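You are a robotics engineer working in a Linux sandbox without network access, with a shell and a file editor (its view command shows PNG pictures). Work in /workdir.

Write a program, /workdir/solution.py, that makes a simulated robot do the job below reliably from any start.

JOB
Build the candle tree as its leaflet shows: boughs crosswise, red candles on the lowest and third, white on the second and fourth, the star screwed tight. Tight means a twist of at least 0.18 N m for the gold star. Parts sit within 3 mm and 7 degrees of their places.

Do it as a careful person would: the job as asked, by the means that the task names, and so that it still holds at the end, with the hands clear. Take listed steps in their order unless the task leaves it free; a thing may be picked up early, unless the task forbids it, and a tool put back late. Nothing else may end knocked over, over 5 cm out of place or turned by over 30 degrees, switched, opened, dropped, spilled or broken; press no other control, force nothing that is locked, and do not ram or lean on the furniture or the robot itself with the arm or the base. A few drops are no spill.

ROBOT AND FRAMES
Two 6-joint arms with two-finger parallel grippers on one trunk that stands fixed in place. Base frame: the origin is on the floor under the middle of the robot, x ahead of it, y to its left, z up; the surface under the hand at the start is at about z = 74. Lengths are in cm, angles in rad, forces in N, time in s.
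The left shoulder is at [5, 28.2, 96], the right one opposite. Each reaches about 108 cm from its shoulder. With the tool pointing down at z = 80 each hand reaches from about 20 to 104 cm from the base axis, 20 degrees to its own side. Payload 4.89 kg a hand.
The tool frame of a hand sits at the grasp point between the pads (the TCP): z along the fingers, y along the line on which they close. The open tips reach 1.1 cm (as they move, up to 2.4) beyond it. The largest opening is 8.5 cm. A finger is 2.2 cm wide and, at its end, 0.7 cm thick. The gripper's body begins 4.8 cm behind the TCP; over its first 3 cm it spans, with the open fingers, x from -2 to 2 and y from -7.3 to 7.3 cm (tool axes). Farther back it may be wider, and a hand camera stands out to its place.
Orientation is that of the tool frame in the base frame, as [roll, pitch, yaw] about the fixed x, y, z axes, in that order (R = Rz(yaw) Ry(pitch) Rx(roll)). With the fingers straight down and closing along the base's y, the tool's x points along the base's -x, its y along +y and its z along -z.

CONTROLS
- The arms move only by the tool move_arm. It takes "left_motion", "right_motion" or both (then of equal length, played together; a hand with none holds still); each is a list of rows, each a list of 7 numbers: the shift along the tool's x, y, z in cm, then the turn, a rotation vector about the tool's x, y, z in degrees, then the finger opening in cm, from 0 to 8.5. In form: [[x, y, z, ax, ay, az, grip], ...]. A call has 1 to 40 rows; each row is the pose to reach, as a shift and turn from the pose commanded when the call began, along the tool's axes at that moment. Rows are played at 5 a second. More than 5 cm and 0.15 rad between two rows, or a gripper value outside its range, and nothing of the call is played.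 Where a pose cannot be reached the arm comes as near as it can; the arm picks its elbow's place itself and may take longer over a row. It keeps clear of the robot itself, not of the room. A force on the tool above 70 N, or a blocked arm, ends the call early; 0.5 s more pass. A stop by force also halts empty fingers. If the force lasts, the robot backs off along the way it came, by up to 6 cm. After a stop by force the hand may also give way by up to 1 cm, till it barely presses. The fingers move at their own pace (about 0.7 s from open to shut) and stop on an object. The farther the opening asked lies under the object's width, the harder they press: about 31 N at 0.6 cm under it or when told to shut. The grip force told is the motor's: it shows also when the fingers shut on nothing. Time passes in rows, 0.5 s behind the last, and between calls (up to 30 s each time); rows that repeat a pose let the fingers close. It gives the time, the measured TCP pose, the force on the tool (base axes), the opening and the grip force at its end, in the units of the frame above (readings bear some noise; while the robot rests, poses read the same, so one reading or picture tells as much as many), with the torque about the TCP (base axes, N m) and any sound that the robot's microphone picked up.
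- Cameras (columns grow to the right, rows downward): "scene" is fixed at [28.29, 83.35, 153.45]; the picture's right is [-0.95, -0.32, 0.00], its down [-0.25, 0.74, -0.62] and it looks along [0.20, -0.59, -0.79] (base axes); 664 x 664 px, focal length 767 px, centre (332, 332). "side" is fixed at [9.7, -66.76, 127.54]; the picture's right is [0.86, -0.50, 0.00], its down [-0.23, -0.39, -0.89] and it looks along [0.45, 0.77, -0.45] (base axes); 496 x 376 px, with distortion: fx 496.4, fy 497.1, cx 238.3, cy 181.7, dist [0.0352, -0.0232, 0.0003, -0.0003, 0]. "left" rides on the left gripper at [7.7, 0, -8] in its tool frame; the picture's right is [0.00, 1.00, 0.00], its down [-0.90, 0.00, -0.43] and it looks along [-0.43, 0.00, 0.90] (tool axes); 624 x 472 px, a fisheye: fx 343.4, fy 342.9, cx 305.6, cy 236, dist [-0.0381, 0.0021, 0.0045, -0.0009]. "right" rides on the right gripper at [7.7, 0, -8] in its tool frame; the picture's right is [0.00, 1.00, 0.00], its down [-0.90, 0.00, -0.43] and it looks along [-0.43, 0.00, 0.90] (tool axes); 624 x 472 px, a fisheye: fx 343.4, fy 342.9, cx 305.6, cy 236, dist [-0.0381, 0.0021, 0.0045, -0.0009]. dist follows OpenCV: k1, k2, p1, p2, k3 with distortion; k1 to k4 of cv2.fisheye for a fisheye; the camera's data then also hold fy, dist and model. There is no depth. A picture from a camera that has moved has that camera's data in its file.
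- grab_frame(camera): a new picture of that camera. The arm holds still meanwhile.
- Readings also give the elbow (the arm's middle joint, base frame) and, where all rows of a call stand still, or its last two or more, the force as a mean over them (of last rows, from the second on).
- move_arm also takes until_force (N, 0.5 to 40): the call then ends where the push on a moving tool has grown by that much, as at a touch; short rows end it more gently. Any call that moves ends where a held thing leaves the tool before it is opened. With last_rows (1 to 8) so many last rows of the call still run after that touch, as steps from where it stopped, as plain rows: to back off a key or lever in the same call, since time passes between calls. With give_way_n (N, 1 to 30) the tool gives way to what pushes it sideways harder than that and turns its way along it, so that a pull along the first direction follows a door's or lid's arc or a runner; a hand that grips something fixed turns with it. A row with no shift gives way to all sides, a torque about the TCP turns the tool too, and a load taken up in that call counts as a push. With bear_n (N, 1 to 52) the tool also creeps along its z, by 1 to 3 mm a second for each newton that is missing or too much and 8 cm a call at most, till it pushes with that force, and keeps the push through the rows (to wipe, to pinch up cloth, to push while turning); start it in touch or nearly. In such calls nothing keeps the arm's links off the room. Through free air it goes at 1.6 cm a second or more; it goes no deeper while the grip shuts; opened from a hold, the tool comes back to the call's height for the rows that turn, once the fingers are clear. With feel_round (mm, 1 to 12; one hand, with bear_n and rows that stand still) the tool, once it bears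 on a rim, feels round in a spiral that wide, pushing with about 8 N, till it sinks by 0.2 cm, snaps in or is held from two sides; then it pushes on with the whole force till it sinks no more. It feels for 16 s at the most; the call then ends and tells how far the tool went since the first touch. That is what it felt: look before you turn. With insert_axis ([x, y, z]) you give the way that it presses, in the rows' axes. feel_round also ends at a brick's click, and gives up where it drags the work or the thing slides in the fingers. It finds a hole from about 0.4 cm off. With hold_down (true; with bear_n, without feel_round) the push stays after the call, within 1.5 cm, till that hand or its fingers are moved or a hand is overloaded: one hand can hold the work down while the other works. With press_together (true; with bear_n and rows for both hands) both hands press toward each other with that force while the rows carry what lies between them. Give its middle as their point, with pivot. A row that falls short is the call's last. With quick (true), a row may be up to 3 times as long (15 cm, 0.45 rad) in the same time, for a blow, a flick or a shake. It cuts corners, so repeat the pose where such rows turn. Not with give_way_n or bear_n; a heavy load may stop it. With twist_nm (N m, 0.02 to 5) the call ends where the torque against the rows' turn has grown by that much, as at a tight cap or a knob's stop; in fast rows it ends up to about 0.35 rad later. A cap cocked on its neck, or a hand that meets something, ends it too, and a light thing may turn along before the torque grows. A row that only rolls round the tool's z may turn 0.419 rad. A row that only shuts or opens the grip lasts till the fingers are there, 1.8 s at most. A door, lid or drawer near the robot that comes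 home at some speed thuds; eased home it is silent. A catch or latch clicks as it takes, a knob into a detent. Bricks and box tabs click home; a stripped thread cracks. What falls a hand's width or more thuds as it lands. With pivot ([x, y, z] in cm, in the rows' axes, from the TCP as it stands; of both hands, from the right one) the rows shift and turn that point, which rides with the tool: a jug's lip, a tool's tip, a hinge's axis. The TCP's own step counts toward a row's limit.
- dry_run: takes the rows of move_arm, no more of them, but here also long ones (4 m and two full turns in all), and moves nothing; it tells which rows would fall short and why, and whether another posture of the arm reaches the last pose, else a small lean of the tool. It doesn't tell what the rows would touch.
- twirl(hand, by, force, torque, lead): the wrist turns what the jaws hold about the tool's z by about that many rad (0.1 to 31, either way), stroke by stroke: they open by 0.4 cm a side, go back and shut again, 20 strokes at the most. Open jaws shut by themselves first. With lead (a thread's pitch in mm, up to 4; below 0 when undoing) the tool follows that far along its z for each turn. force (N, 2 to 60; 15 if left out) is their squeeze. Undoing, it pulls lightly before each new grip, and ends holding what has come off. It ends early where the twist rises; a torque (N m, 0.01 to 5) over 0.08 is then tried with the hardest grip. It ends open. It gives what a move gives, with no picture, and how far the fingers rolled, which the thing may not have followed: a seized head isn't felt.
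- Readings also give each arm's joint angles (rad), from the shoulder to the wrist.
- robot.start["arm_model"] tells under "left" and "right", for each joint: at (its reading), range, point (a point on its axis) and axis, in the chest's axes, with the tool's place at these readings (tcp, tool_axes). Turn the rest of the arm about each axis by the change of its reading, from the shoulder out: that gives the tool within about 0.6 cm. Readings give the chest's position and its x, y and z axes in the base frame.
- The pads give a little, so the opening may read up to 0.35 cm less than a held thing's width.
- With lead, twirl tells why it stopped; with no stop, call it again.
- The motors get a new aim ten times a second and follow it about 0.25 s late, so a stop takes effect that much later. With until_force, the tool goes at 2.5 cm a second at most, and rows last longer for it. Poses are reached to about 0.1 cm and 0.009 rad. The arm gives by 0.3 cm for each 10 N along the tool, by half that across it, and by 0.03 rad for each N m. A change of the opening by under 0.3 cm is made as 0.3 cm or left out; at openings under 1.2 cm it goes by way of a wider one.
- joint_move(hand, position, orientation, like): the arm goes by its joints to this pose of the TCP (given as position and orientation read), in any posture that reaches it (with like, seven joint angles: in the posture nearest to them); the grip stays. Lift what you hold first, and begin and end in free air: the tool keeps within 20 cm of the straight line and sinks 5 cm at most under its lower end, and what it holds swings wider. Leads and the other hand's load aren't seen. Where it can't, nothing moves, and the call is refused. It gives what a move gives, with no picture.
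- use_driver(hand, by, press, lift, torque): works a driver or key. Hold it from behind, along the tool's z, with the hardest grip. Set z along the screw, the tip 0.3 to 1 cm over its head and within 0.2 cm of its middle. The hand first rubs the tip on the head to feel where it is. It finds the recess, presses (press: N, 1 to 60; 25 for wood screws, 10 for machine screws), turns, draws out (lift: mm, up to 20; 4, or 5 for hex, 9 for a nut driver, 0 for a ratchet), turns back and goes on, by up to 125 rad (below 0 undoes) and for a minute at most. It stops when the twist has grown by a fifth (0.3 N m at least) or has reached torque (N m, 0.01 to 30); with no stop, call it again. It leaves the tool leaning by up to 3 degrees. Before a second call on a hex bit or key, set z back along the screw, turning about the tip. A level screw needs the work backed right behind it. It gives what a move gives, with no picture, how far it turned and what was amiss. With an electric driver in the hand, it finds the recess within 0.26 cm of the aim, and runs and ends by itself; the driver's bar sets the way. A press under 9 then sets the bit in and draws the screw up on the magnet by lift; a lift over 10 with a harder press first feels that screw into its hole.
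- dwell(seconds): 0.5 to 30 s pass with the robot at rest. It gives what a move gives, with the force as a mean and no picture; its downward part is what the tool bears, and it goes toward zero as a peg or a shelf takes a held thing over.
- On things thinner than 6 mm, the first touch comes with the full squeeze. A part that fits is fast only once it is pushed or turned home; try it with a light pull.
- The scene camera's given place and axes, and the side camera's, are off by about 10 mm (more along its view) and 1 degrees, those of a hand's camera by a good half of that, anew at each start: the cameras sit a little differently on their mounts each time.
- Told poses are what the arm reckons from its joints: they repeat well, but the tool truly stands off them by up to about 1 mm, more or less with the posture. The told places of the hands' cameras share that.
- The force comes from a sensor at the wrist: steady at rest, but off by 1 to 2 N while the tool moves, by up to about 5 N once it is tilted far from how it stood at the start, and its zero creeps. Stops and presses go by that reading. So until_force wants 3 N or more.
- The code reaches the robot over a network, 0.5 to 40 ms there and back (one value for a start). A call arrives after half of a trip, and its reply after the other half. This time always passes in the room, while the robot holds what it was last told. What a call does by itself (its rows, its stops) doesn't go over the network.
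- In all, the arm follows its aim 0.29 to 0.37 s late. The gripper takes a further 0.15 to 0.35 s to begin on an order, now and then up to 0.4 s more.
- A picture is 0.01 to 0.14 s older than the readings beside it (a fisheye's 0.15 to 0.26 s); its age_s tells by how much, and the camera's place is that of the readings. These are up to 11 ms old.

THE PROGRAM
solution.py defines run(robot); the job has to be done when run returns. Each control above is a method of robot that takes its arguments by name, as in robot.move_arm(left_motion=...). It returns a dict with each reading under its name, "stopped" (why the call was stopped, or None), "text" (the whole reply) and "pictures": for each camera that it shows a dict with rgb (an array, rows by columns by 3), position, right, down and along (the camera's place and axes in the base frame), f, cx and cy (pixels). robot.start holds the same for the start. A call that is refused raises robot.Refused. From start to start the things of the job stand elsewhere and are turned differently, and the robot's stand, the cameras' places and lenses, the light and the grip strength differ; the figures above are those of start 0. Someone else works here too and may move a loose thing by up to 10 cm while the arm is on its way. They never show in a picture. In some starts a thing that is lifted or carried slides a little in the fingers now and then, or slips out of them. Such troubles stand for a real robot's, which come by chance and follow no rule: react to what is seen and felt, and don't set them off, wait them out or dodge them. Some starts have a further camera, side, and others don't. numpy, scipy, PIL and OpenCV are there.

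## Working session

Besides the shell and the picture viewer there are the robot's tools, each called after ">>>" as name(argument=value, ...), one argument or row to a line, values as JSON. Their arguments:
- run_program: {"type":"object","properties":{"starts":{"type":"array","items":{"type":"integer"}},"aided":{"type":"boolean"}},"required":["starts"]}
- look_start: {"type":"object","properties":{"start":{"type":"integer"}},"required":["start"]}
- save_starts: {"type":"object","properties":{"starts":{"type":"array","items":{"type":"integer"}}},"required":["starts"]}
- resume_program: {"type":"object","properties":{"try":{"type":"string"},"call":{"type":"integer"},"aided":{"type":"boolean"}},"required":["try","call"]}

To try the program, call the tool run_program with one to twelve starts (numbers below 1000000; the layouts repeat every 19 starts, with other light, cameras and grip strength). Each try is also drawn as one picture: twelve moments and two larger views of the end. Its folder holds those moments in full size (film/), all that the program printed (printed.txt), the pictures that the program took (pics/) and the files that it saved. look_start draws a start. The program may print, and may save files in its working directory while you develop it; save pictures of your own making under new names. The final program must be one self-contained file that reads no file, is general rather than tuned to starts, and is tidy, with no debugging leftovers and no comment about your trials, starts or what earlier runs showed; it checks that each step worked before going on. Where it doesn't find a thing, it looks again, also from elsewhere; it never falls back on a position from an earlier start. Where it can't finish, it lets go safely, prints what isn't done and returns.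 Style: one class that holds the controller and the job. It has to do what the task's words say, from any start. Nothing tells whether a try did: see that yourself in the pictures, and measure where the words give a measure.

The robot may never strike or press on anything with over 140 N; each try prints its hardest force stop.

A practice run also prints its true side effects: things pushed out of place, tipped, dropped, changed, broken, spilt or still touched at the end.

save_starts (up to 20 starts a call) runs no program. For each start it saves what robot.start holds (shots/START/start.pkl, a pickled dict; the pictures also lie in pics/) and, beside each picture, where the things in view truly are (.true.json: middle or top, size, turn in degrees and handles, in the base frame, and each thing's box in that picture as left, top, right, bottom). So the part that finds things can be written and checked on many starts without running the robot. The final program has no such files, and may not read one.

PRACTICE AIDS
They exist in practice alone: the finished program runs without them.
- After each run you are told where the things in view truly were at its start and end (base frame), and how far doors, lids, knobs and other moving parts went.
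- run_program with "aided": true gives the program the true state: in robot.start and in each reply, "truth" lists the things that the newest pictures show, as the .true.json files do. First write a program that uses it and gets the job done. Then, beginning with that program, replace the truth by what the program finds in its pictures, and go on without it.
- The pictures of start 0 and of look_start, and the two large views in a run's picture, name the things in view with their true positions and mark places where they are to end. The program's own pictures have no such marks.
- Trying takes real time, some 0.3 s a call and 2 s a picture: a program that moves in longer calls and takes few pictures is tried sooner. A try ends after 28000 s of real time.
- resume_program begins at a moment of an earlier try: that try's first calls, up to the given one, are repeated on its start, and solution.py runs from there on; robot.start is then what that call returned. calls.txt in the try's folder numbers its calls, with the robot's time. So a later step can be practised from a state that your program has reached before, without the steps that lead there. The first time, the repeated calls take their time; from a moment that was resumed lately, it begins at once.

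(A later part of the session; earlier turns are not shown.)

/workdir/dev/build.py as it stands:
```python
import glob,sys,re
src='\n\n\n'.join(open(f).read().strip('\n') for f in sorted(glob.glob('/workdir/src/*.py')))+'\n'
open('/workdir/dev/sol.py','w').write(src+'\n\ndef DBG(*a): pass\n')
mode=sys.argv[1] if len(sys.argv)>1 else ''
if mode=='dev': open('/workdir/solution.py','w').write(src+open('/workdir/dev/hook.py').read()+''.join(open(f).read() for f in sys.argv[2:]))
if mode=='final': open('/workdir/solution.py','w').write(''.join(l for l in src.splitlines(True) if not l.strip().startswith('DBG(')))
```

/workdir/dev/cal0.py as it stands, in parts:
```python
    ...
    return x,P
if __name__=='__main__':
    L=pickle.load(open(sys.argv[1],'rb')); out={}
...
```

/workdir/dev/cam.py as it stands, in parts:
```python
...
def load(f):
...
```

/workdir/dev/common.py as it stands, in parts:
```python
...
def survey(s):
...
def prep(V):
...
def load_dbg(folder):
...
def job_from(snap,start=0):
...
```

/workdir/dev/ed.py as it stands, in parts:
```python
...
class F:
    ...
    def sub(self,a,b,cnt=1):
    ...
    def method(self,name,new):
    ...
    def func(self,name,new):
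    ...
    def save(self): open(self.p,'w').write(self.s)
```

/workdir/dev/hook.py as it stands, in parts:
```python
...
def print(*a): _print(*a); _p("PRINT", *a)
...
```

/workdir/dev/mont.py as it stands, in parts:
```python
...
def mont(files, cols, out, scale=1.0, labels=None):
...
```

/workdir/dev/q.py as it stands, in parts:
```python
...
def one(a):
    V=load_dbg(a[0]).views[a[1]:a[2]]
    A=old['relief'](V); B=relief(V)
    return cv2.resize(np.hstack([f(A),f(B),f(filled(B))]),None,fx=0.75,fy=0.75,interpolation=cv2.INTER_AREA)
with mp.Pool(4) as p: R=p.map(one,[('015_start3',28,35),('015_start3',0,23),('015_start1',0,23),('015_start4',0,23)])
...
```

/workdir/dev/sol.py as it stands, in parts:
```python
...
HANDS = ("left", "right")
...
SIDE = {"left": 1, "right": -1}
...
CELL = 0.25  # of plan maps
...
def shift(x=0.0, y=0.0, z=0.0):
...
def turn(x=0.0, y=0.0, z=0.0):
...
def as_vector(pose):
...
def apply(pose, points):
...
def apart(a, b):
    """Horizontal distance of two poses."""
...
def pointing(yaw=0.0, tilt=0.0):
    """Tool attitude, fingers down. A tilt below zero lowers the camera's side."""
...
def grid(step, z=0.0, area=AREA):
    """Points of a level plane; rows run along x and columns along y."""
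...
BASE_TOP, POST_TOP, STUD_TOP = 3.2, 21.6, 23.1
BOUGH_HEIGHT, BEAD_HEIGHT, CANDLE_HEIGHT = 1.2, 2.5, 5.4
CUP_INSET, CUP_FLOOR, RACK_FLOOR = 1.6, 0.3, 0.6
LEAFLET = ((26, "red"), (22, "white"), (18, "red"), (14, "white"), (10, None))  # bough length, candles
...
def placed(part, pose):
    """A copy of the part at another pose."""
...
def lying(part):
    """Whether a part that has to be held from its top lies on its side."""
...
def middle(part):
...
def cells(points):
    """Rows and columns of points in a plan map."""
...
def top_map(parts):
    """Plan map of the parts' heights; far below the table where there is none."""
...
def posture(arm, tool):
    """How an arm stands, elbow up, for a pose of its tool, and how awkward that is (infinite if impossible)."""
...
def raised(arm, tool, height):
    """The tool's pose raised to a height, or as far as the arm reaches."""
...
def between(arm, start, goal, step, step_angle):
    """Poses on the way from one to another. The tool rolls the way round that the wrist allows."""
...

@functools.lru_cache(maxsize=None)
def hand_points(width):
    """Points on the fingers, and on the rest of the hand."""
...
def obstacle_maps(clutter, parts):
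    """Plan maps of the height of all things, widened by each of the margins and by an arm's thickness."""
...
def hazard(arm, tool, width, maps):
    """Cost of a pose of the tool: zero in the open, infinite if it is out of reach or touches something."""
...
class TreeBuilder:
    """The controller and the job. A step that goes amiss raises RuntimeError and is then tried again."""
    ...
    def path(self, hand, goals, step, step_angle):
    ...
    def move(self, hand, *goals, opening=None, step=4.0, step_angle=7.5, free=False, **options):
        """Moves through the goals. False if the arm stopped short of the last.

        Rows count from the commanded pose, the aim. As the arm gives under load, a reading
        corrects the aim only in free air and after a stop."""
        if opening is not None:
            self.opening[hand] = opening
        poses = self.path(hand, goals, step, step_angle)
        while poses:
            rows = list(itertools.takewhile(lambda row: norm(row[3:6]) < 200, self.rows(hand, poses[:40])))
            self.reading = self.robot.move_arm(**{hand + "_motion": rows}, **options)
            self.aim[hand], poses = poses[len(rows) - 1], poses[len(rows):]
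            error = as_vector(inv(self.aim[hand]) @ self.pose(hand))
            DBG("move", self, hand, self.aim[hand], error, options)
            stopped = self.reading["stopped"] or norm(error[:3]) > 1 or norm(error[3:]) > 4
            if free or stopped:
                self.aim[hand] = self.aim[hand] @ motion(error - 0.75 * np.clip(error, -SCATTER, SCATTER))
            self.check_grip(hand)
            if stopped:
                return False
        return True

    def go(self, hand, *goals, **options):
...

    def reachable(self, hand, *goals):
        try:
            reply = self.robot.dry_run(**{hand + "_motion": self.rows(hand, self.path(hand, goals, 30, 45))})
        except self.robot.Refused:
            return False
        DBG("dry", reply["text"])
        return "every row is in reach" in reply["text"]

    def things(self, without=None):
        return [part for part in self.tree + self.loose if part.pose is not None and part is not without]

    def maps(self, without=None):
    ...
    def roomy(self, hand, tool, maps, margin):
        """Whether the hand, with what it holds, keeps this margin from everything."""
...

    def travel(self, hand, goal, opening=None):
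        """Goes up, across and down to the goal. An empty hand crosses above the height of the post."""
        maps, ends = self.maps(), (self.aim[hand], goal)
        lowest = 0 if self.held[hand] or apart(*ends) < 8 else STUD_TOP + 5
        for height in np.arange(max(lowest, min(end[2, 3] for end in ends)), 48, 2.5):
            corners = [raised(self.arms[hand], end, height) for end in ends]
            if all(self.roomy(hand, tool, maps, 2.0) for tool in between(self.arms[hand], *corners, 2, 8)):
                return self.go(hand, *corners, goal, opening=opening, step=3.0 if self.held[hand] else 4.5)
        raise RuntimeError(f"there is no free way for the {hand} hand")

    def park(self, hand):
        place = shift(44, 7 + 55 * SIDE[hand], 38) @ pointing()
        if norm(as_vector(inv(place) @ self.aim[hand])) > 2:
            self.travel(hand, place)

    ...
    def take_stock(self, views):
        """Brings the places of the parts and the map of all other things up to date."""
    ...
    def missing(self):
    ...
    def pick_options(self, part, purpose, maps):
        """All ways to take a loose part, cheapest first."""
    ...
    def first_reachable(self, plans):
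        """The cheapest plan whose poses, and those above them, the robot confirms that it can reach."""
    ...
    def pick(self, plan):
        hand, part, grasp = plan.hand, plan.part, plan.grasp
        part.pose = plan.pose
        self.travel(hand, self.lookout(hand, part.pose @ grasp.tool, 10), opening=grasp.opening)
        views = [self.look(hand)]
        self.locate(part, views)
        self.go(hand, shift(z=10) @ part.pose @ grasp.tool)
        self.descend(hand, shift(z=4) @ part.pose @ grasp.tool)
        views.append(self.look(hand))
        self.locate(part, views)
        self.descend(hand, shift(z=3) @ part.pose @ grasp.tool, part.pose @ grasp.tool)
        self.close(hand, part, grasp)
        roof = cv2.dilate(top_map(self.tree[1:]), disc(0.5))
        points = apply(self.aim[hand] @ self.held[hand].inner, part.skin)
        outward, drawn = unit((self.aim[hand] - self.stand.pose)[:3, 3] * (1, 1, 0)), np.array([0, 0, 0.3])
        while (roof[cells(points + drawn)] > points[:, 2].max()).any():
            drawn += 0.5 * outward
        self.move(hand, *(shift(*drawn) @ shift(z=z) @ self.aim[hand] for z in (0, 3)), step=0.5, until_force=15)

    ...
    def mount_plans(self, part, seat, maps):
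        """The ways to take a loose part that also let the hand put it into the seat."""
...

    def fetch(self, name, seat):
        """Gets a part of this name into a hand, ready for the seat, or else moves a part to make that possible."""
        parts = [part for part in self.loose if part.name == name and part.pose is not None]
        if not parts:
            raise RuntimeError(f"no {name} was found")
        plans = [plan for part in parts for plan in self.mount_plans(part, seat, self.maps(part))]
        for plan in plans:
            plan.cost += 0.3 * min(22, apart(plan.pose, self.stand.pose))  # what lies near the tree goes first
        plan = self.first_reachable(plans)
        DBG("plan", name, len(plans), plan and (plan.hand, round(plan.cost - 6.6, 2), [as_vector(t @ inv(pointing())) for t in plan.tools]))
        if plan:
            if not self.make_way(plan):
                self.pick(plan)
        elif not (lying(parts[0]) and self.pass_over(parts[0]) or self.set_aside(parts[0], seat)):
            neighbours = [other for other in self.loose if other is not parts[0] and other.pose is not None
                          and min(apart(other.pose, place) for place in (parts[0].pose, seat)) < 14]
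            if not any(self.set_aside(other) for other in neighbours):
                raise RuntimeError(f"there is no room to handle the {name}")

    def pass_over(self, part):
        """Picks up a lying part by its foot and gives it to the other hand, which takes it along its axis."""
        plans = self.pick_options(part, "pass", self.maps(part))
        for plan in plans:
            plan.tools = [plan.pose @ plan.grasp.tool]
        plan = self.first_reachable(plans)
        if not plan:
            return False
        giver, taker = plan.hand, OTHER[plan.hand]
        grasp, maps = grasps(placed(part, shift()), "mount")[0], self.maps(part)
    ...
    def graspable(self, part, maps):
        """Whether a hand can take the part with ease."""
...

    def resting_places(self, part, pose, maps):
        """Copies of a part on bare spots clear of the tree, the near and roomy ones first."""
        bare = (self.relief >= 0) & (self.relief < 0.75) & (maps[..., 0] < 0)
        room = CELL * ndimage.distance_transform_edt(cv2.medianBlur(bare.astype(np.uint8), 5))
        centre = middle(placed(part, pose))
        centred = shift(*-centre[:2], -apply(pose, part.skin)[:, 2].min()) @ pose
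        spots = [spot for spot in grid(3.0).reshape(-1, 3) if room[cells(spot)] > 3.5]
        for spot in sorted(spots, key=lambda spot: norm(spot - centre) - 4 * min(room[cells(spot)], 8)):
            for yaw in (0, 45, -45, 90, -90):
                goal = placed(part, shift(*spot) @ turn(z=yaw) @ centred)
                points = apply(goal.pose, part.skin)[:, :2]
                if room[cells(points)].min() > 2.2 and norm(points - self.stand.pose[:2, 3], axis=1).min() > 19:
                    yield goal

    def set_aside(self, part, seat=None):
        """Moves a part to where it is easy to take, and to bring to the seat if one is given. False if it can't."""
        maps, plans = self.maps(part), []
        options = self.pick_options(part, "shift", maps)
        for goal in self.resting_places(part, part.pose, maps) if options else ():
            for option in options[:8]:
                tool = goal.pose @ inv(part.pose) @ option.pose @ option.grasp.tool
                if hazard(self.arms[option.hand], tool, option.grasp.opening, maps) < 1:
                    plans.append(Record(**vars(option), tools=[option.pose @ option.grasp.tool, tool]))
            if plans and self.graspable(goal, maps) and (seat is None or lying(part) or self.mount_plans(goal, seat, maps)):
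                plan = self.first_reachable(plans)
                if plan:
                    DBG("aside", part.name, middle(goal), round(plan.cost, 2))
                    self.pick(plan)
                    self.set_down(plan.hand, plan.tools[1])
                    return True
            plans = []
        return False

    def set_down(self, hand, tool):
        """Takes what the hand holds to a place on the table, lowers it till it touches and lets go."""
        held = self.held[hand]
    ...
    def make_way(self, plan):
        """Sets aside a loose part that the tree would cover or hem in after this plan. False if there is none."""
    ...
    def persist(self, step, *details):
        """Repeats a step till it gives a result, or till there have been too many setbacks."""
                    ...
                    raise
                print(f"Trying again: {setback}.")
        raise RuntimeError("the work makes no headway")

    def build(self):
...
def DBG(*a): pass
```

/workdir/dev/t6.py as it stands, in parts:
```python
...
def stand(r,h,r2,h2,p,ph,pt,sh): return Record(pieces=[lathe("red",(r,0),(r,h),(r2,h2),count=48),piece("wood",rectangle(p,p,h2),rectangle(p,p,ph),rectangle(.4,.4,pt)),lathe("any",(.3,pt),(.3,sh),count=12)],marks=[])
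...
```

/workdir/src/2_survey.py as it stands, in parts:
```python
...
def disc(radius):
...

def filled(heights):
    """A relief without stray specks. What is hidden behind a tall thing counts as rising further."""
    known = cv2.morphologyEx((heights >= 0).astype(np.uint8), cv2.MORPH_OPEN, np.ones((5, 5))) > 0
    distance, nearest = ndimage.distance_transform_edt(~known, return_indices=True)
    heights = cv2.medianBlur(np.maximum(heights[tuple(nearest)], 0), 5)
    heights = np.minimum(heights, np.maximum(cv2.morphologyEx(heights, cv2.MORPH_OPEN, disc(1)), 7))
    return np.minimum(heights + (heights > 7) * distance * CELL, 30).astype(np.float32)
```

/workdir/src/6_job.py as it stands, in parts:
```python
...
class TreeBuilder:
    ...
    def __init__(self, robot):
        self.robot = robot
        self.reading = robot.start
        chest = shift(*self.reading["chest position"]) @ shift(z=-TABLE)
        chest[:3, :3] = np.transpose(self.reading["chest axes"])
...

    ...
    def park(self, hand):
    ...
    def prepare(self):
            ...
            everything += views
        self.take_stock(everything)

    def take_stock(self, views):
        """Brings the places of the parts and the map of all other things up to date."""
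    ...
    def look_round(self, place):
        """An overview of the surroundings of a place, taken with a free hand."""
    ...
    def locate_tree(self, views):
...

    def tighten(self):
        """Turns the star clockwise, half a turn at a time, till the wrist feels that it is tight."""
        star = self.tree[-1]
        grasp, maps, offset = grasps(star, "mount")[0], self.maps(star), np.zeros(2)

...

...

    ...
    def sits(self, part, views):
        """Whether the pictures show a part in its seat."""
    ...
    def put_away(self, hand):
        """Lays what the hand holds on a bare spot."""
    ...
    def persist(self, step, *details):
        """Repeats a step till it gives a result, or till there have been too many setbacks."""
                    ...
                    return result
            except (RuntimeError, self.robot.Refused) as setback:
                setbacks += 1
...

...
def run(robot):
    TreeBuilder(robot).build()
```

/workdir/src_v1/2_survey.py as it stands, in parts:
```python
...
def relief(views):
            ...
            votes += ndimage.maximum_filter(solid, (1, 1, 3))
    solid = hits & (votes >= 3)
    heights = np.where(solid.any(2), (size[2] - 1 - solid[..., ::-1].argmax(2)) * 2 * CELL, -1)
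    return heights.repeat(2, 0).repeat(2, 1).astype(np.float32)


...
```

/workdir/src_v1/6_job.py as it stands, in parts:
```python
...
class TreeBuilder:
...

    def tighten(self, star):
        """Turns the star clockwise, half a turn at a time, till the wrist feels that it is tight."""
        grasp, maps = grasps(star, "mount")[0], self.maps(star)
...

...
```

View /tmp/a.png

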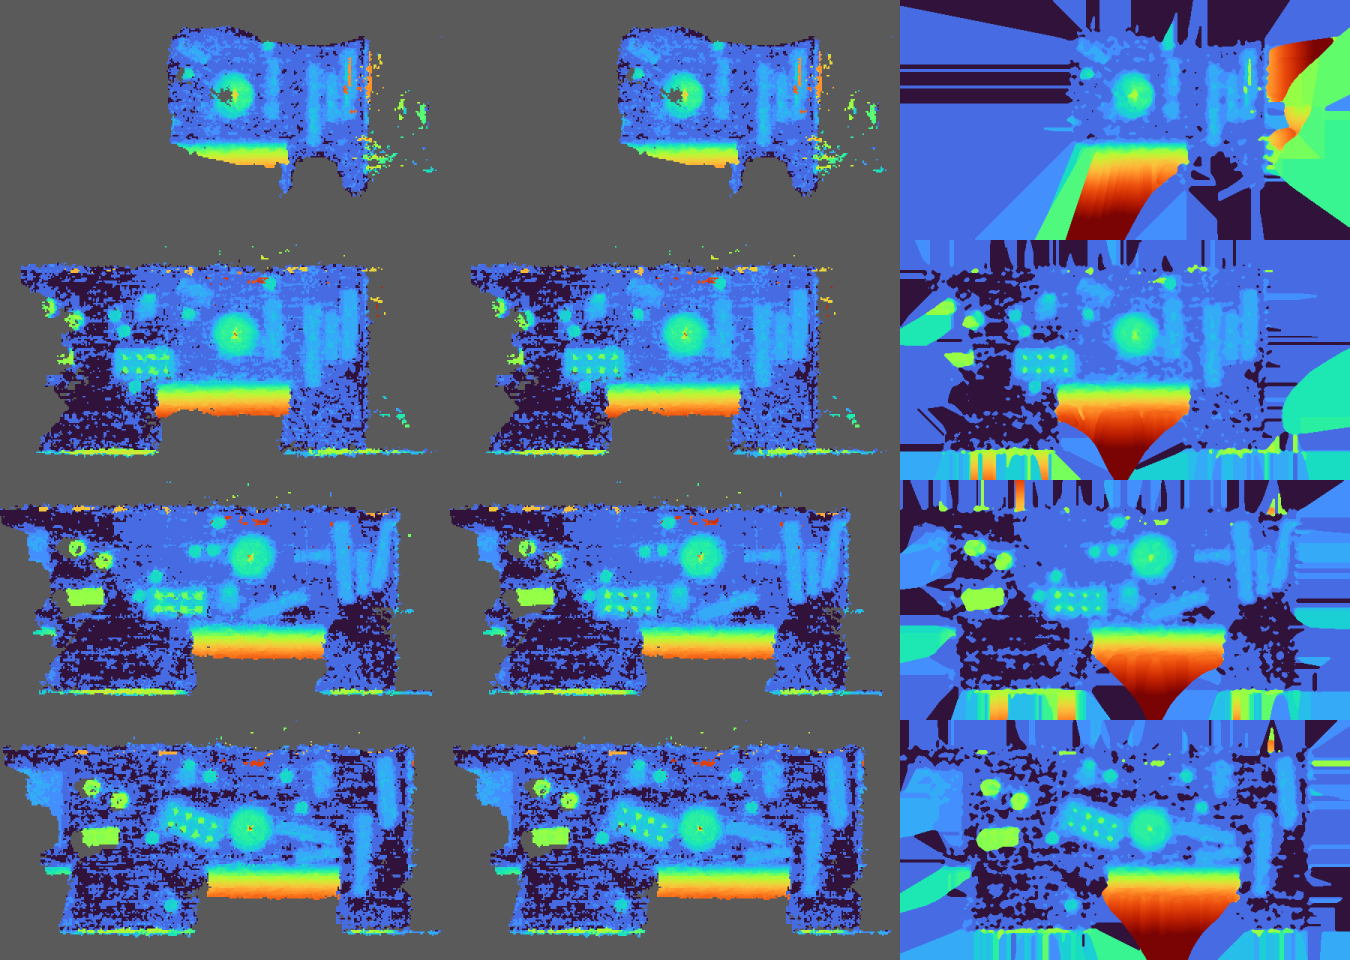

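```bash
cd /workdir && cp /tmp/2_old.py src/2_survey.py && cat > dev/e.py <<'E'
from ed import F
f=F('2_survey.py')
f.sub("solid = hits & (votes >= 3)\n","solid = hits & (votes >= 3) & (votes > votes.max(2, keepdims=True) // 2)\n")
f.func('filled','''
def filled(heights):
    """A relief without stray specks or what lies beside the table. What a tall thing hides counts as rising on."""
    known = cv2.morphologyEx((heights >= 0).astype(np.uint8), cv2.MORPH_OPEN, np.ones((5, 5)))
    table = cv2.morphologyEx(known * (heights < 0.75), cv2.MORPH_OPEN, disc(1.5))
    if table.any():
        known *= cv2.fillConvexPoly(table, cv2.convexHull(cv2.findNonZero(table)), 1)
    distance, nearest = ndimage.distance_transform_edt(known == 0, return_indices=True)
    heights = cv2.medianBlur(np.maximum(heights[tuple(nearest)], 0), 5)
    tall = cv2.morphologyEx(known * (heights > 2.5), cv2.MORPH_OPEN, disc(1))[tuple(nearest)] * (heights > 7)
    return np.where(tall, np.minimum(heights + distance * CELL, 30), np.minimum(heights, 7)).astype(np.float32)
''')
f.save()
E
cd dev && python e.py && sed -i 's/f(filled(B))/f(cv2.morphologyEx(filled(B),cv2.MORPH_OPEN,disc(0.75)))/' q.py && python q.py
```

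```text
(no output)
```

View /tmp/a.png

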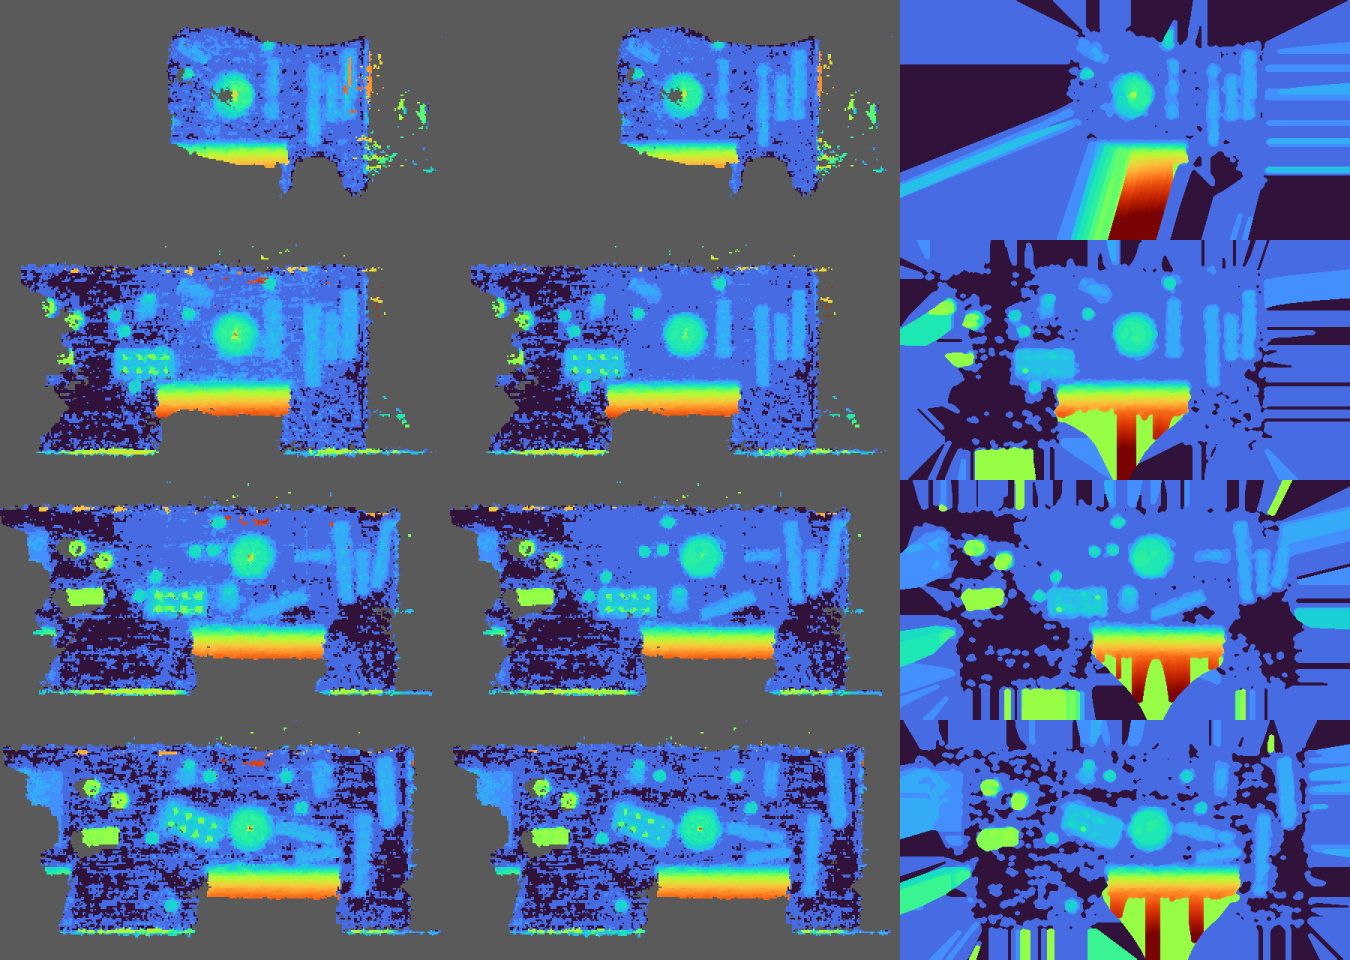

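```bash
cd /workdir && cat > dev/e.py <<'E'
from ed import F
f=F('2_survey.py')
f.sub("""    tall = cv2.morphologyEx(known * (heights > 2.5), cv2.MORPH_OPEN, disc(1))[tuple(nearest)] * (heights > 7)
""","""    tall = cv2.dilate(cv2.erode(known * (heights > 2.5), disc(1)), disc(2))[tuple(nearest)] * (heights > 7)
""")
f.sub("keepdims=True) // 2)","keepdims=True) // 3)")
f.save()
E
cd dev && python e.py; ls ../runs/*/dbg.pkl | tr '\n' ' '; cat > reg.py <<'E'
"""survey regression"""
from common import *
import sol,glob,multiprocessing as mp
cv2.setNumThreads(1)
f = lambda H: np.where((H < 0)[..., None], 90, cv2.applyColorMap(np.uint8(np.sqrt(np.clip(H, 0, 30) / 30) * 255), cv2.COLORMAP_TURBO)).astype(np.uint8)
def fresh():
    class R:
        class Refused(Exception): pass
    R.start=pickle.load(open('/workdir/shots/0/start.pkl','rb')); return TreeBuilder(R)
def one(a):
    V=prep(survey(int(a.split('start')[1]))) if a.startswith('008') else load_dbg(a).views[:23]
    J=fresh(); J.take_stock(V)
    T={}
    for v in V:
        for t in v.truth or []: T[tuple(np.round(t['centre'],0))]=t
    E=[min(norm(middle(p)-t['centre']+(0,0,74)) for p in J.things()) for t in T.values()]
    print(a,len(V),'missing',[p.name for p in J.missing()],'err',len(E),np.round(max(E+[0]),2),flush=True)
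    pickle.dump({k:([(p.name,p.pose,None,None,None) for p in v] if isinstance(v,list) else v) for k,v in vars(J).items() if k in('tree','loose','relief','clutter')},open(f'/workdir/runs/{a}/snap0.pkl','wb'))
    return cv2.resize(f(J.maps()[...,0]),None,fx=0.6,fy=0.6,interpolation=cv2.INTER_AREA)
names=sys.argv[1:]
with mp.Pool(2) as p: R=p.map(one,names,1)
mont(R,4,'/tmp/a.png',labels=names)
E
time python reg.py $(cd ../runs; ls -d 008* 015* 011*)
```

```text
../runs/009_start0/dbg.pkl ../runs/011_start0/dbg.pkl ../runs/012_start1/dbg.pkl ../runs/012_start2/dbg.pkl ../runs/012_start3/dbg.pkl ../runs/012_start4/dbg.pkl ../runs/013_start2/dbg.pkl ../runs/014_start3/dbg.pkl ../runs/015_start1/dbg.pkl ../runs/015_start2/dbg.pkl ../runs/015_start3/dbg.pkl ../runs/015_start4/dbg.pkl 008_start15 20 missing [] err 16 0.16
008_start11 20 missing [] err 16 0.15
008_start16 20 missing [] err 16 0.19
008_start18 20 missing [] err 16 0.29
008_start4 20 missing [] err 16 0.14
008_start9 20 missing [] err 16 0.15
011_start0 23 missing [] err 16 0.18
015_start1 23 missing [] err 16 0.15
015_start2 23 missing [] err 16 0.15
015_start3 23 missing [] err 16 0.12
015_start4 23 missing [] err 16 0.12
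real	2m33.920s
user	4m39.789s
sys	0m2.046s
```

View /tmp/a.png

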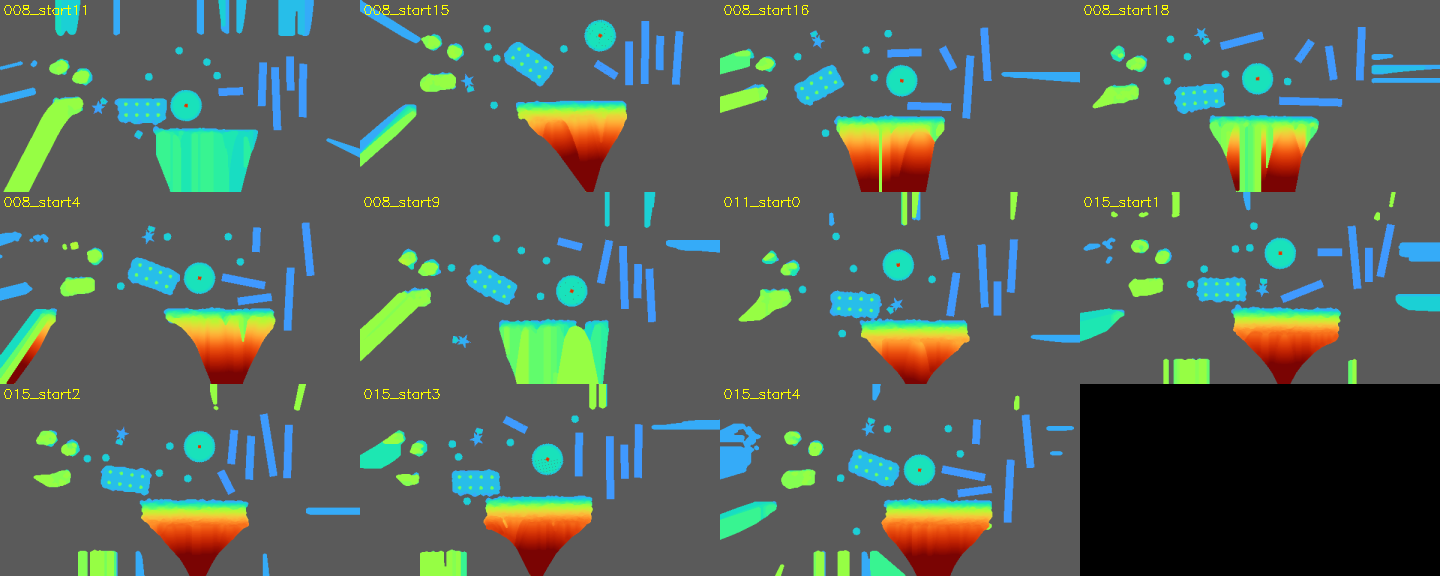

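```bash
cd /workdir && cat > dev/e.py <<'E'
from ed import F
f=F('2_survey.py')
f.func('filled','''
def filled(heights):
    """A relief without stray specks or what lies beside the table. What a tall thing hides counts as rising on."""
    known = cv2.morphologyEx((heights >= 0).astype(np.uint8), cv2.MORPH_OPEN, np.ones((5, 5)))
    table = cv2.morphologyEx(known * (heights < 0.75), cv2.MORPH_OPEN, disc(1.5))
    if table.any():
        table = np.maximum.accumulate(cv2.fillConvexPoly(table, cv2.convexHull(cv2.findNonZero(table)), 1))
        known *= table
    distance, nearest = ndimage.distance_transform_edt(known == 0, return_indices=True)
    heights = cv2.medianBlur(np.maximum(heights[tuple(nearest)], 0), 5)
    tall = cv2.dilate(cv2.erode(known * (heights > 2.5), disc(1)), disc(2))[tuple(nearest)] * (heights > 7)
    return np.where(tall, np.minimum(heights + distance * CELL, 30), np.minimum(heights, 7) * table).astype(np.float32)
''')
f.save()
E
cd dev && python e.py; python reg.py $(cd ../runs; ls -d 008* 015* 011*)
```

```text
008_start11 20 missing [] err 16 0.15
008_start15 20 missing [] err 16 0.16
008_start16 20 missing [] err 16 0.19
008_start18 20 missing [] err 16 0.29
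008_start9 20 missing ['star'] err 16 0.15
008_start4 20 missing [] err 16 0.14
011_start0 23 missing [] err 16 0.18
015_start1 23 missing [] err 16 0.15
015_start2 23 missing [] err 16 0.15
015_start3 23 missing [] err 16 0.12
015_start4 23 missing [] err 16 0.12
```

View /tmp/a.png

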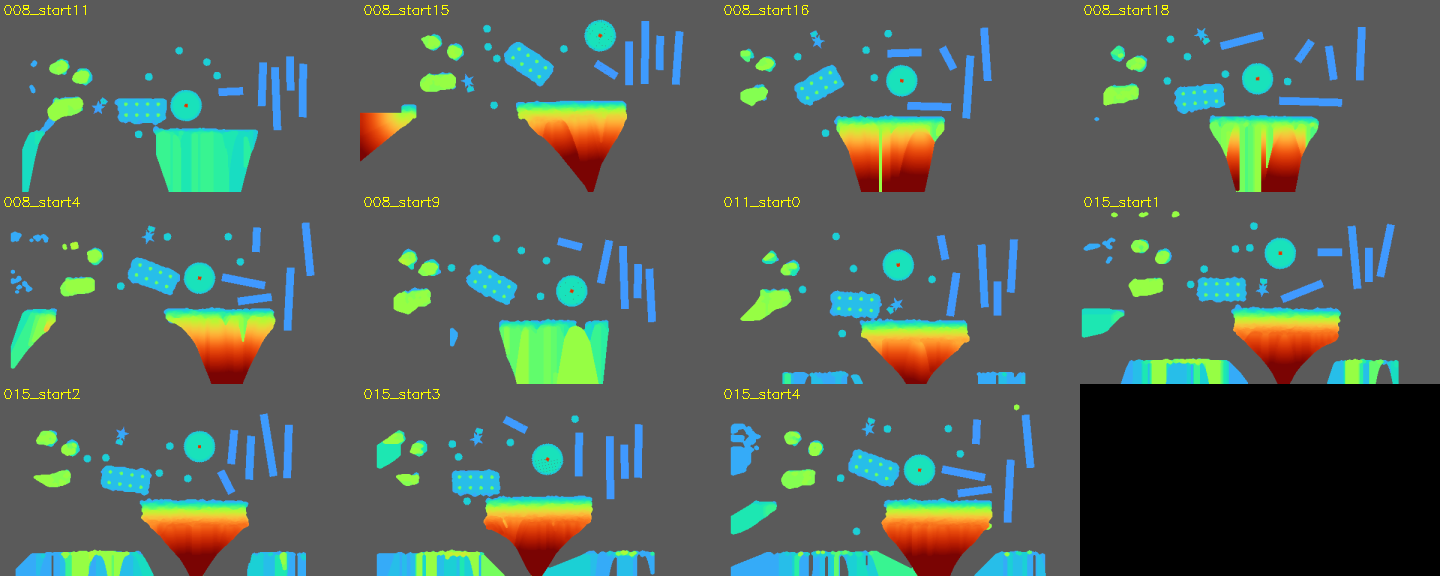

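```bash
cd /workdir && cat > dev/e.py <<'E'
from ed import F
f=F('6_job.py')
f.method('things','''
    def things(self, *without):
        return [part for part in self.tree + self.loose
                if part.pose is not None and not any(part is other for other in without)]
''')
f.method('maps','''
    def maps(self, *without):
        return obstacle_maps(self.clutter, self.things(*without))
''')
f.method('travel','''
    def travel(self, hand, goal, opening=None):
        """Goes up, across and down to the goal. An empty hand crosses above the height of the post."""
        arm, maps, start = self.arms[hand], self.maps(), self.aim[hand]
        lowest = 0 if self.held[hand] or apart(start, goal) < 8 else STUD_TOP + 5
        step, hub = 3.0 if self.held[hand] else 4.5, shift(50, 22 * SIDE[hand], 30) @ pointing()
        for stops in ((start, goal), (start, hub, goal)):
            line = [start] + trace(arm, stops, step - 0.1, 7.2)
            for height in np.arange(max(lowest, min(start[2, 3], goal[2, 3])), 48, 2.5):
                way = [raised(arm, tool, height) for tool in line]
                if all(self.roomy(hand, tool, maps, 2.0) for tool in trace(arm, way, 2.3, 8)):
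                    return self.go(hand, *way, goal, opening=opening, step=step)
        raise RuntimeError(f"there is no free way for the {hand} hand")
''')
f.method('path','')
f.sub("poses = self.path(hand, goals, step, step_angle)","poses = trace(self.arms[hand], (self.aim[hand], *goals), step, step_angle)")
f.method('reachable','''
    def reachable(self, hand, *goals):
        rows = self.rows(hand, trace(self.arms[hand], (self.aim[hand], *goals), 30, 45))
        try:
            reply = self.robot.dry_run(**{hand + "_motion": rows})
        except self.robot.Refused:
            return False
        DBG("dry", reply["text"])
        return "every row is in reach" in reply["text"]
''')
f.method('fetch','''
    def fetch(self, name, seat):
        """Gets a part of this name into a hand, ready for the seat, or else moves a part to make that possible."""
        parts = [part for part in self.loose if part.name == name and part.pose is not None]
        if not parts:
            raise RuntimeError(f"no {name} was found")
        plans = [plan for part in parts for plan in self.mount_plans(part, seat, self.maps(part))]
        for plan in plans:
            plan.cost += 0.3 * min(22, apart(plan.pose, self.stand.pose))  # what lies near the tree goes first
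        plan = self.first_reachable(plans)
        DBG("plan", name, len(plans), plan and (plan.hand, round(plan.cost - 6.6, 2), [as_vector(t @ inv(pointing())) for t in plan.tools]))
        if plan:
            if not self.make_way(plan):
                self.pick(plan)
        elif not any(lying(part) and self.pass_over(part) or self.unblock(part, seat) for part in parts):
            raise RuntimeError(f"there is no room to handle the {name}")

    def unblock(self, part, seat):
        """Moves a part that cannot be brought to its seat as it lies, or a neighbour that is in the way."""
        def hindrance(others):
            maps = self.maps(part, *others)
            return -len(self.pick_options(part, "pass", maps) if lying(part) else self.mount_plans(part, seat, maps))

        near = [other for other in self.loose if other is not part and other.pose is not None
                and min(apart(other.pose, part.pose), apart(other.pose, seat)) < 18]
        culprits = sorted(near, key=lambda other: (hindrance([other]), apart(other.pose, part.pose)))
        return self.set_aside(part, seat) or hindrance(near) and any(self.set_aside(other) for other in culprits)
''')
f.method('resting_places','''
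    def resting_places(self, part, pose, maps):
        """Copies of a part on bare spots clear of the tree, the near and roomy ones first."""
        bare = cv2.morphologyEx(np.uint8((self.relief >= 0) & (self.relief < 1.2)), cv2.MORPH_CLOSE, disc(0.75))
        room = CELL * ndimage.distance_transform_edt(cv2.erode(bare, disc(1)) * (maps[..., 0] < 0))
        centre = middle(placed(part, pose))
        centred = shift(*-centre[:2], -apply(pose, part.skin)[:, 2].min()) @ pose
        spots = [spot for spot in grid(3.0).reshape(-1, 3) if room[cells(spot)] > 3.5 and spot[0] < 78]
        for spot in sorted(spots, key=lambda spot: abs(norm(spot - centre) - 12) - 4 * min(room[cells(spot)], 7)):
            for yaw in (0, 45, -45, 90, -90):
                goal = placed(part, shift(*spot) @ turn(z=yaw) @ centred)
                points = apply(goal.pose, part.skin)[:, :2]
                if room[cells(points)].min() > 2.2 and norm(points - self.stand.pose[:2, 3], axis=1).min() > 19:
                    yield goal
''')
f.method('set_aside','''
    def set_aside(self, part, seat=None):
        """Moves a part to where it is easy to take, and to bring to the seat if one is given. False if it can't."""
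        maps = self.maps(part)
        options = self.pick_options(part, "shift", maps)[:8]
        for goal in itertools.islice(self.resting_places(part, part.pose, maps), 150 if options else 0):
            plans = []
            for option in options:
                tools = [change @ option.pose @ option.grasp.tool for change in (shift(), goal.pose @ inv(part.pose))]
                if hazard(self.arms[option.hand], tools[1], option.grasp.opening, maps) < 0.6:
                    plans.append(Record(**vars(option), tools=tools))
            if not (plans and self.graspable(goal, maps)):
                continue
            plan = (seat is None or lying(part) or self.mount_plans(goal, seat, maps)) and self.first_reachable(plans)
            if plan:
                DBG("aside", part.name, middle(goal), round(plan.cost, 2))
                self.pick(plan)
                self.set_down(plan.hand, plan.tools[1])
                return True
        return False
''')
f.save()
f=F('5_plan.py')
f.sub('''@functools.lru_cache(maxsize=None)
def hand_points''','''def trace(arm, stops, step, step_angle):
    """Poses on the way from the first stop through all the others."""
    return [pose for start, goal in zip(stops, stops[1:]) for pose in between(arm, start, goal, step, step_angle)]


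@functools.lru_cache(maxsize=None)
def hand_points''')
f.save()
E
cd dev && python e.py && cat > sim.py <<'E'
"""offline planning simulator: sim.py [n perturbations] folders"""
from common import *
import sol,glob,multiprocessing as mp,traceback
cv2.setNumThreads(1)
sol.fit=lambda part,pose,*a,**k: Record(pose=pose,score=1.0,marks=1.0)
sol.measure_loose=sol.fit
sol.nearest_views=lambda v,*a: v
LOG=[]
def dbg(tag,*a):
    if tag=='aside': LOG.append(f'aside {a[0]} {a[1][:2]}')
    if tag=='plan' and a[2] and a[2][1]>8: LOG.append(f'cost {a[0]} {a[2][1]}')
sol.DBG=dbg; sol.print=lambda s: LOG.append(s.replace('Trying again: ','!'))
class Sim(TreeBuilder):
    target=None; closing=None; tw=0; nrows=0
    def pose(s,h): return s.aim[h] if hasattr(s,'aim') else TreeBuilder.pose(s,h)
    def width(s,h): return 8 if not hasattr(s,'opening') else s.held[h].width if s.held[h] else s.closing if s.opening[h]==0 and s.closing else s.opening[h]
    def twist(s,h): return 0 if s.opening[h]==0 else 1
    def prepare(s):
        for h in HANDS: s.aim[h]=shift(44,7+55*SIDE[h],38)@pointing(); s.opening[h]=0
        return True
    def look(s,h): return Record(tool=s.aim[h])
    def take_stock(s,v): pass
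    def measure_post(s): s.post_measured=True
    def reachable(s,h,*g): return all(posture(s.arms[h],t).strain<np.inf for t in g)
    def pick(s,plan): s.target=plan.part; TreeBuilder.pick(s,plan)
    def close(s,h,p,g): s.closing=g.width; TreeBuilder.close(s,h,p,g); s.closing=None
    def tighten(s):
        s.closing=1; s.target=s.tree[-1]
        try: return TreeBuilder.tighten(s)
        finally: s.closing=None
    def move(s,h,*goals,opening=None,step=4.0,step_angle=7.5,free=False,**o):
        if opening is not None: s.opening[h]=opening
        held=s.held[h]; key=tuple(id(p.pose) for p in s.things(s.target)); P=trace(s.arms[h],(s.aim[h],*goals),step,step_angle); s.nrows+=len(P)
        H=np.maximum(s.clutter,top_map(s.things(s.target)))
        H2=np.maximum(s.clutter,top_map(s.things(s.target,s.stand)))
        for t in P:
            s.aim[h]=t
            if posture(s.arms[h],t).strain==np.inf: LOG.append(f'OUT {h} {s.target and s.target.name}')
            pts=apply(t,np.vstack(hand_points(round(s.width(h),1))))
            if (pts[:,2]<H[cells(pts)]-0.1).any() and not (s.target.kind=='star' and apart(t,s.stand.pose)<1): LOG.append(f'HIT {h} {s.target.name}')
            if held:
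                pts=apply(t@held.inner,held.part.skin)
                if (pts[:,2]<H2[cells(pts)]-1.5).any(): LOG.append(f'LOADHIT {held.part.name}')
                if 'until_force' in o and step<=0.1:
                    z=0 if apart(t@held.inner,s.stand.pose)>1 else held.part.seat[2,3]
                    if pts[:,2].min()<=z+0.05: return False
        return True
def one(a):
    name,seed=a; LOG.clear(); t0=time.process_time()
    J=job_from(name+'/snap0.pkl'); J.__class__=Sim
    tr=[t for t in json.load(open(glob.glob(f"/workdir/shots/{int(name.split('start')[1])%19}/**/*scene*.true.json",recursive=True)[0])) if 'stand' in t['name']][0]
    J.stand.pose=shift(*J.stand.pose[:3,3])@turn(z=tr['yaw']); what=''
    if seed:
        rng=np.random.default_rng(seed*100+int(name.split('start')[1]))
        P=[J.stand] if seed%2 else [p for p in J.loose if p.kind!='candle' and p.pose is not None]; p=P[rng.integers(len(P))]
        H=J.maps(p)[...,2]; ok=cv2.morphologyEx(np.uint8(J.relief>=0),cv2.MORPH_CLOSE,disc(1))
        for _ in range(200):
            a=rng.uniform(0,6.28); d=rng.uniform(3,10)*np.array([np.cos(a),np.sin(a)]); q=shift(*d)@p.pose@turn(z=rng.uniform(-30,30)); c=cells(apply(q,p.skin))
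            if H[c].max()<0 and ok[c].all(): p.pose=q; what=f'{p.name}->{q[:2,3]}'; break
    try: J.build()
    except Exception as e: LOG.append('FAIL '+(str(e) if type(e) is RuntimeError else traceback.format_exc()))
    return f"{name} s{seed} {what} n={len(J.tree)-1} rows {J.nrows} cpu {time.process_time()-t0:.0f}: "+'; '.join(dict.fromkeys(LOG))
if __name__=='__main__':
    seeds=eval(sys.argv[1])
    with mp.Pool(2) as p:
        for r in p.imap(one,[(n,s) for n in sys.argv[2:] for s in seeds]): print(r,flush=True)
E
ls ../shots | tr '\n' ' '; ls ../shots/3 ../shots/3/pics; head -c 400 ../shots/3/pics/*scene*.true.json
```

```text
0 1 10 11 12 13 14 15 16 17 18 2 3 4 5 6 7 8 9 ../shots/3:
pics
start.pkl

../shots/3/pics:
000_left.json
000_left.png
000_left.true.json
000_right.json
000_right.png
000_right.true.json
000_scene.json
000_scene.png
000_scene.true.json
000_side.json
000_side.png
000_side.true.json
{"time_s": 0.0, "things": [{"name": "red tree stand", "centre": [51.3, 13.0, 85.5], "size": [13.0, 13.0, 23.1], "yaw": 138.0, "tilt": 0, "foot_top_z": [74.0, 97.1], "box": [251, 222, 342, 389]}, {"name": "longest green bough", "centre": [54.8, 39.1, 74.6], "size": [26.0, 3.0, 1.2], "yaw": 1.0, "tilt": 0, "foot_top_z": [74.0, 75.2], "box": [70, 408, 237, 519]}, {"name": "red candle", "centre": [58.
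```

```bash
cd /workdir/dev && sed -i "s/recursive=True)\[0\])) if/recursive=True)[0]))['things'] if/" sim.py && export OMP_NUM_THREADS=1 OPENBLAS_NUM_THREADS=1 && time python sim.py "[0]" $(cd ../runs; ls -d 008* 015* 011*)
```

```text
008_start11 s0  n=19 rows 2686 cpu 21: cost 26 cm bough 50.93
008_start15 s0  n=19 rows 3048 cpu 22: aside 18 cm bough [56. 55.]
008_start16 s0  n=19 rows 2886 cpu 20: aside 18 cm bough [35. -8.]; aside 14 cm bough [35. 28.]
008_start18 s0  n=19 rows 2731 cpu 20: aside bead [ 47. -11.]
008_start4 s0  n=19 rows 2765 cpu 19: aside 18 cm bough [53. 49.]
008_start9 s0  n=18 rows 5274 cpu 39: !no star was found.; FAIL no star was found
011_start0 s0  n=19 rows 2732 cpu 19: aside star [ 53. -20.]
015_start1 s0  n=19 rows 2958 cpu 20: aside bead [38. -8.]; aside star [ 74. -11.]
015_start2 s0  n=19 rows 3003 cpu 20: aside 14 cm bough [65. 46.]; aside bead [38. -2.]
015_start3 s0  n=19 rows 2757 cpu 19: aside 18 cm bough [41. 34.]
015_start4 s0  n=19 rows 2748 cpu 20: aside 18 cm bough [53. 49.]
real	2m2.525s
user	3m58.823s
sys	0m1.597s
```

```bash
cd /workdir && grep -B8 -A3 "slipped" runs/015_start3/log.txt | cut -c1-200; cat > dev/e.py <<'E'
from ed import F
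f=F('6_job.py')
f.method('build','''
    def inspect(self):
        """Looks the tree over and puts back any candle that has left its cup. True if all were in place."""
        views = self.look_round(self.stand.pose)
        self.locate_tree(views)
        strays = [part for part in self.tree if part.kind == "candle" and not self.sits(part, views)]
        for part in strays:
            self.tree = [other for other in self.tree if other is not part]
            self.loose.append(part)
            part.pose, part.last_seen = None, part.pose
            self.persist(self.add, part.name, part.host, part.seat)
        return not strays

    def build(self):
        self.persist(self.prepare)
        seat = shift(z=BASE_TOP)
        for length, candles in LEAFLET:
            bough = self.persist(self.add, f"{length} cm bough", self.stand, seat)
            seat = bough.seat @ shift(z=BOUGH_HEIGHT)
            self.persist(self.add, "bead", self.stand, seat)
            for end in (-1, 1) if candles else ():
                self.persist(self.add, candles + " candle", bough, shift(end * (length / 2 - CUP_INSET), 0, CUP_FLOOR))
            seat = seat @ shift(z=BEAD_HEIGHT) @ turn(z=90)
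        self.persist(self.tighten, self.persist(self.add, "star", self.stand, seat))
        self.persist(self.inspect)

    def withdraw(self, hand):
        """Lays down what the hand still holds and takes it clear of the work."""
        if self.held[hand]:
            self.put_away(hand)
        self.park(hand)
        return True

    def run(self):
        try:
            self.build()
            print("The candle tree is built and its star is tight.")
        except self.setbacks as setback:
            print(f"The job is not done: {setback}. Not on the tree:", ", ".join(part.name for part in self.loose) or "-")
        finally:
            for hand in sorted(HANDS, key=lambda hand: bool(self.held[hand])):
                try:
                    self.persist(self.withdraw, hand)
                except self.setbacks as setback:
                    print(f"The {hand} hand is not clear of the work: {setback}.")
''')
f.sub("TreeBuilder(robot).build()","TreeBuilder(robot).run()")
f.sub("except (RuntimeError, self.robot.Refused) as setback:","except self.setbacks as setback:")
f.sub("""        self.reading = robot.start
""","""        self.setbacks = (RuntimeError, ValueError, robot.Refused)
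        self.reading = robot.start
""")
f.sub("""        self.take_stock(everything)
""","""        self.take_stock(everything)
        return True
""")
f.sub('''    def tighten(self):
''','''    def tighten(self, star):
''')
f.sub("""        star = self.tree[-1]
        grasp, maps, offset""","""        grasp, maps, offset""")
f.save()
E
cd dev && python e.py && sed -i 's/def tighten(s):/def tighten(s,star):/; s/TreeBuilder.tighten(s)/TreeBuilder.tighten(s,star)/' sim.py && sed -i 's/J.build()/J.run()/' sim.py && python sim.py "[0]" 015_start1 && cd .. && python dev/build.py dev
```

```text
    fit 10 26 cm bough [26, 27] [ 0.02 -0.02  0.05 -0.39  0.2   0.09] 0.90 0.85
    fit 11 26 cm bough [26, 27] [ 0.03  0.    0.    0.    0.   -0.01] 0.90 0.85
    fit 12 26 cm bough [27] [-0.02 -0.01  0.06 -0.04  0.13 -0.01] 0.88 0.85
locate 26 cm bough 0.90 0.85 0.88
    mv l t151 [50.48 39.1   2.9 ] e [ 0.   -0.02  0.06 -0.01  0.03  0.06] F [-1.3, 0.4, 2.1] w 4.61 
    mv l t152 [50.48 39.1   2.9 ] e [ 0.   -0.02  0.06 -0.01  0.03  0.06] F [-1.3, 0.2, 1.9] w 3.00 
closed 26 cm bough (array([0.08, 0.04, 0.  ]), 0.0, 0) [-1.3  0.2  1.9] 32.10
    mv l t154 [50.48 39.1   6.2 ] e [ 0.01 -0.03  0.02 -0.01  0.03  0.06] F [-1.3, 0.3, 0.7] w 0.00 stopped in row 8 (left hand): the held t
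PRINT Trying again: the 26 cm bough slipped out of the fingers.
    mv l t157 [57.37 39.11 33.01] e [-0.02 -0.02 -0.    0.1   0.02 -0.09] F [-0.5, -1.4, 0.3] w 0.00 
    look 28
    mv l t160 [65.71 39.11 32.01] e [ 0.   -0.03  0.06 -0.06  0.22 -0.09] F [0.5, -1.1, 0.4] w 0.00 
015_start1 s0  n=19 rows 2958 cpu 21: aside bead [38. -8.]; aside star [ 74. -11.]; The candle tree is built and its star is tight.
```

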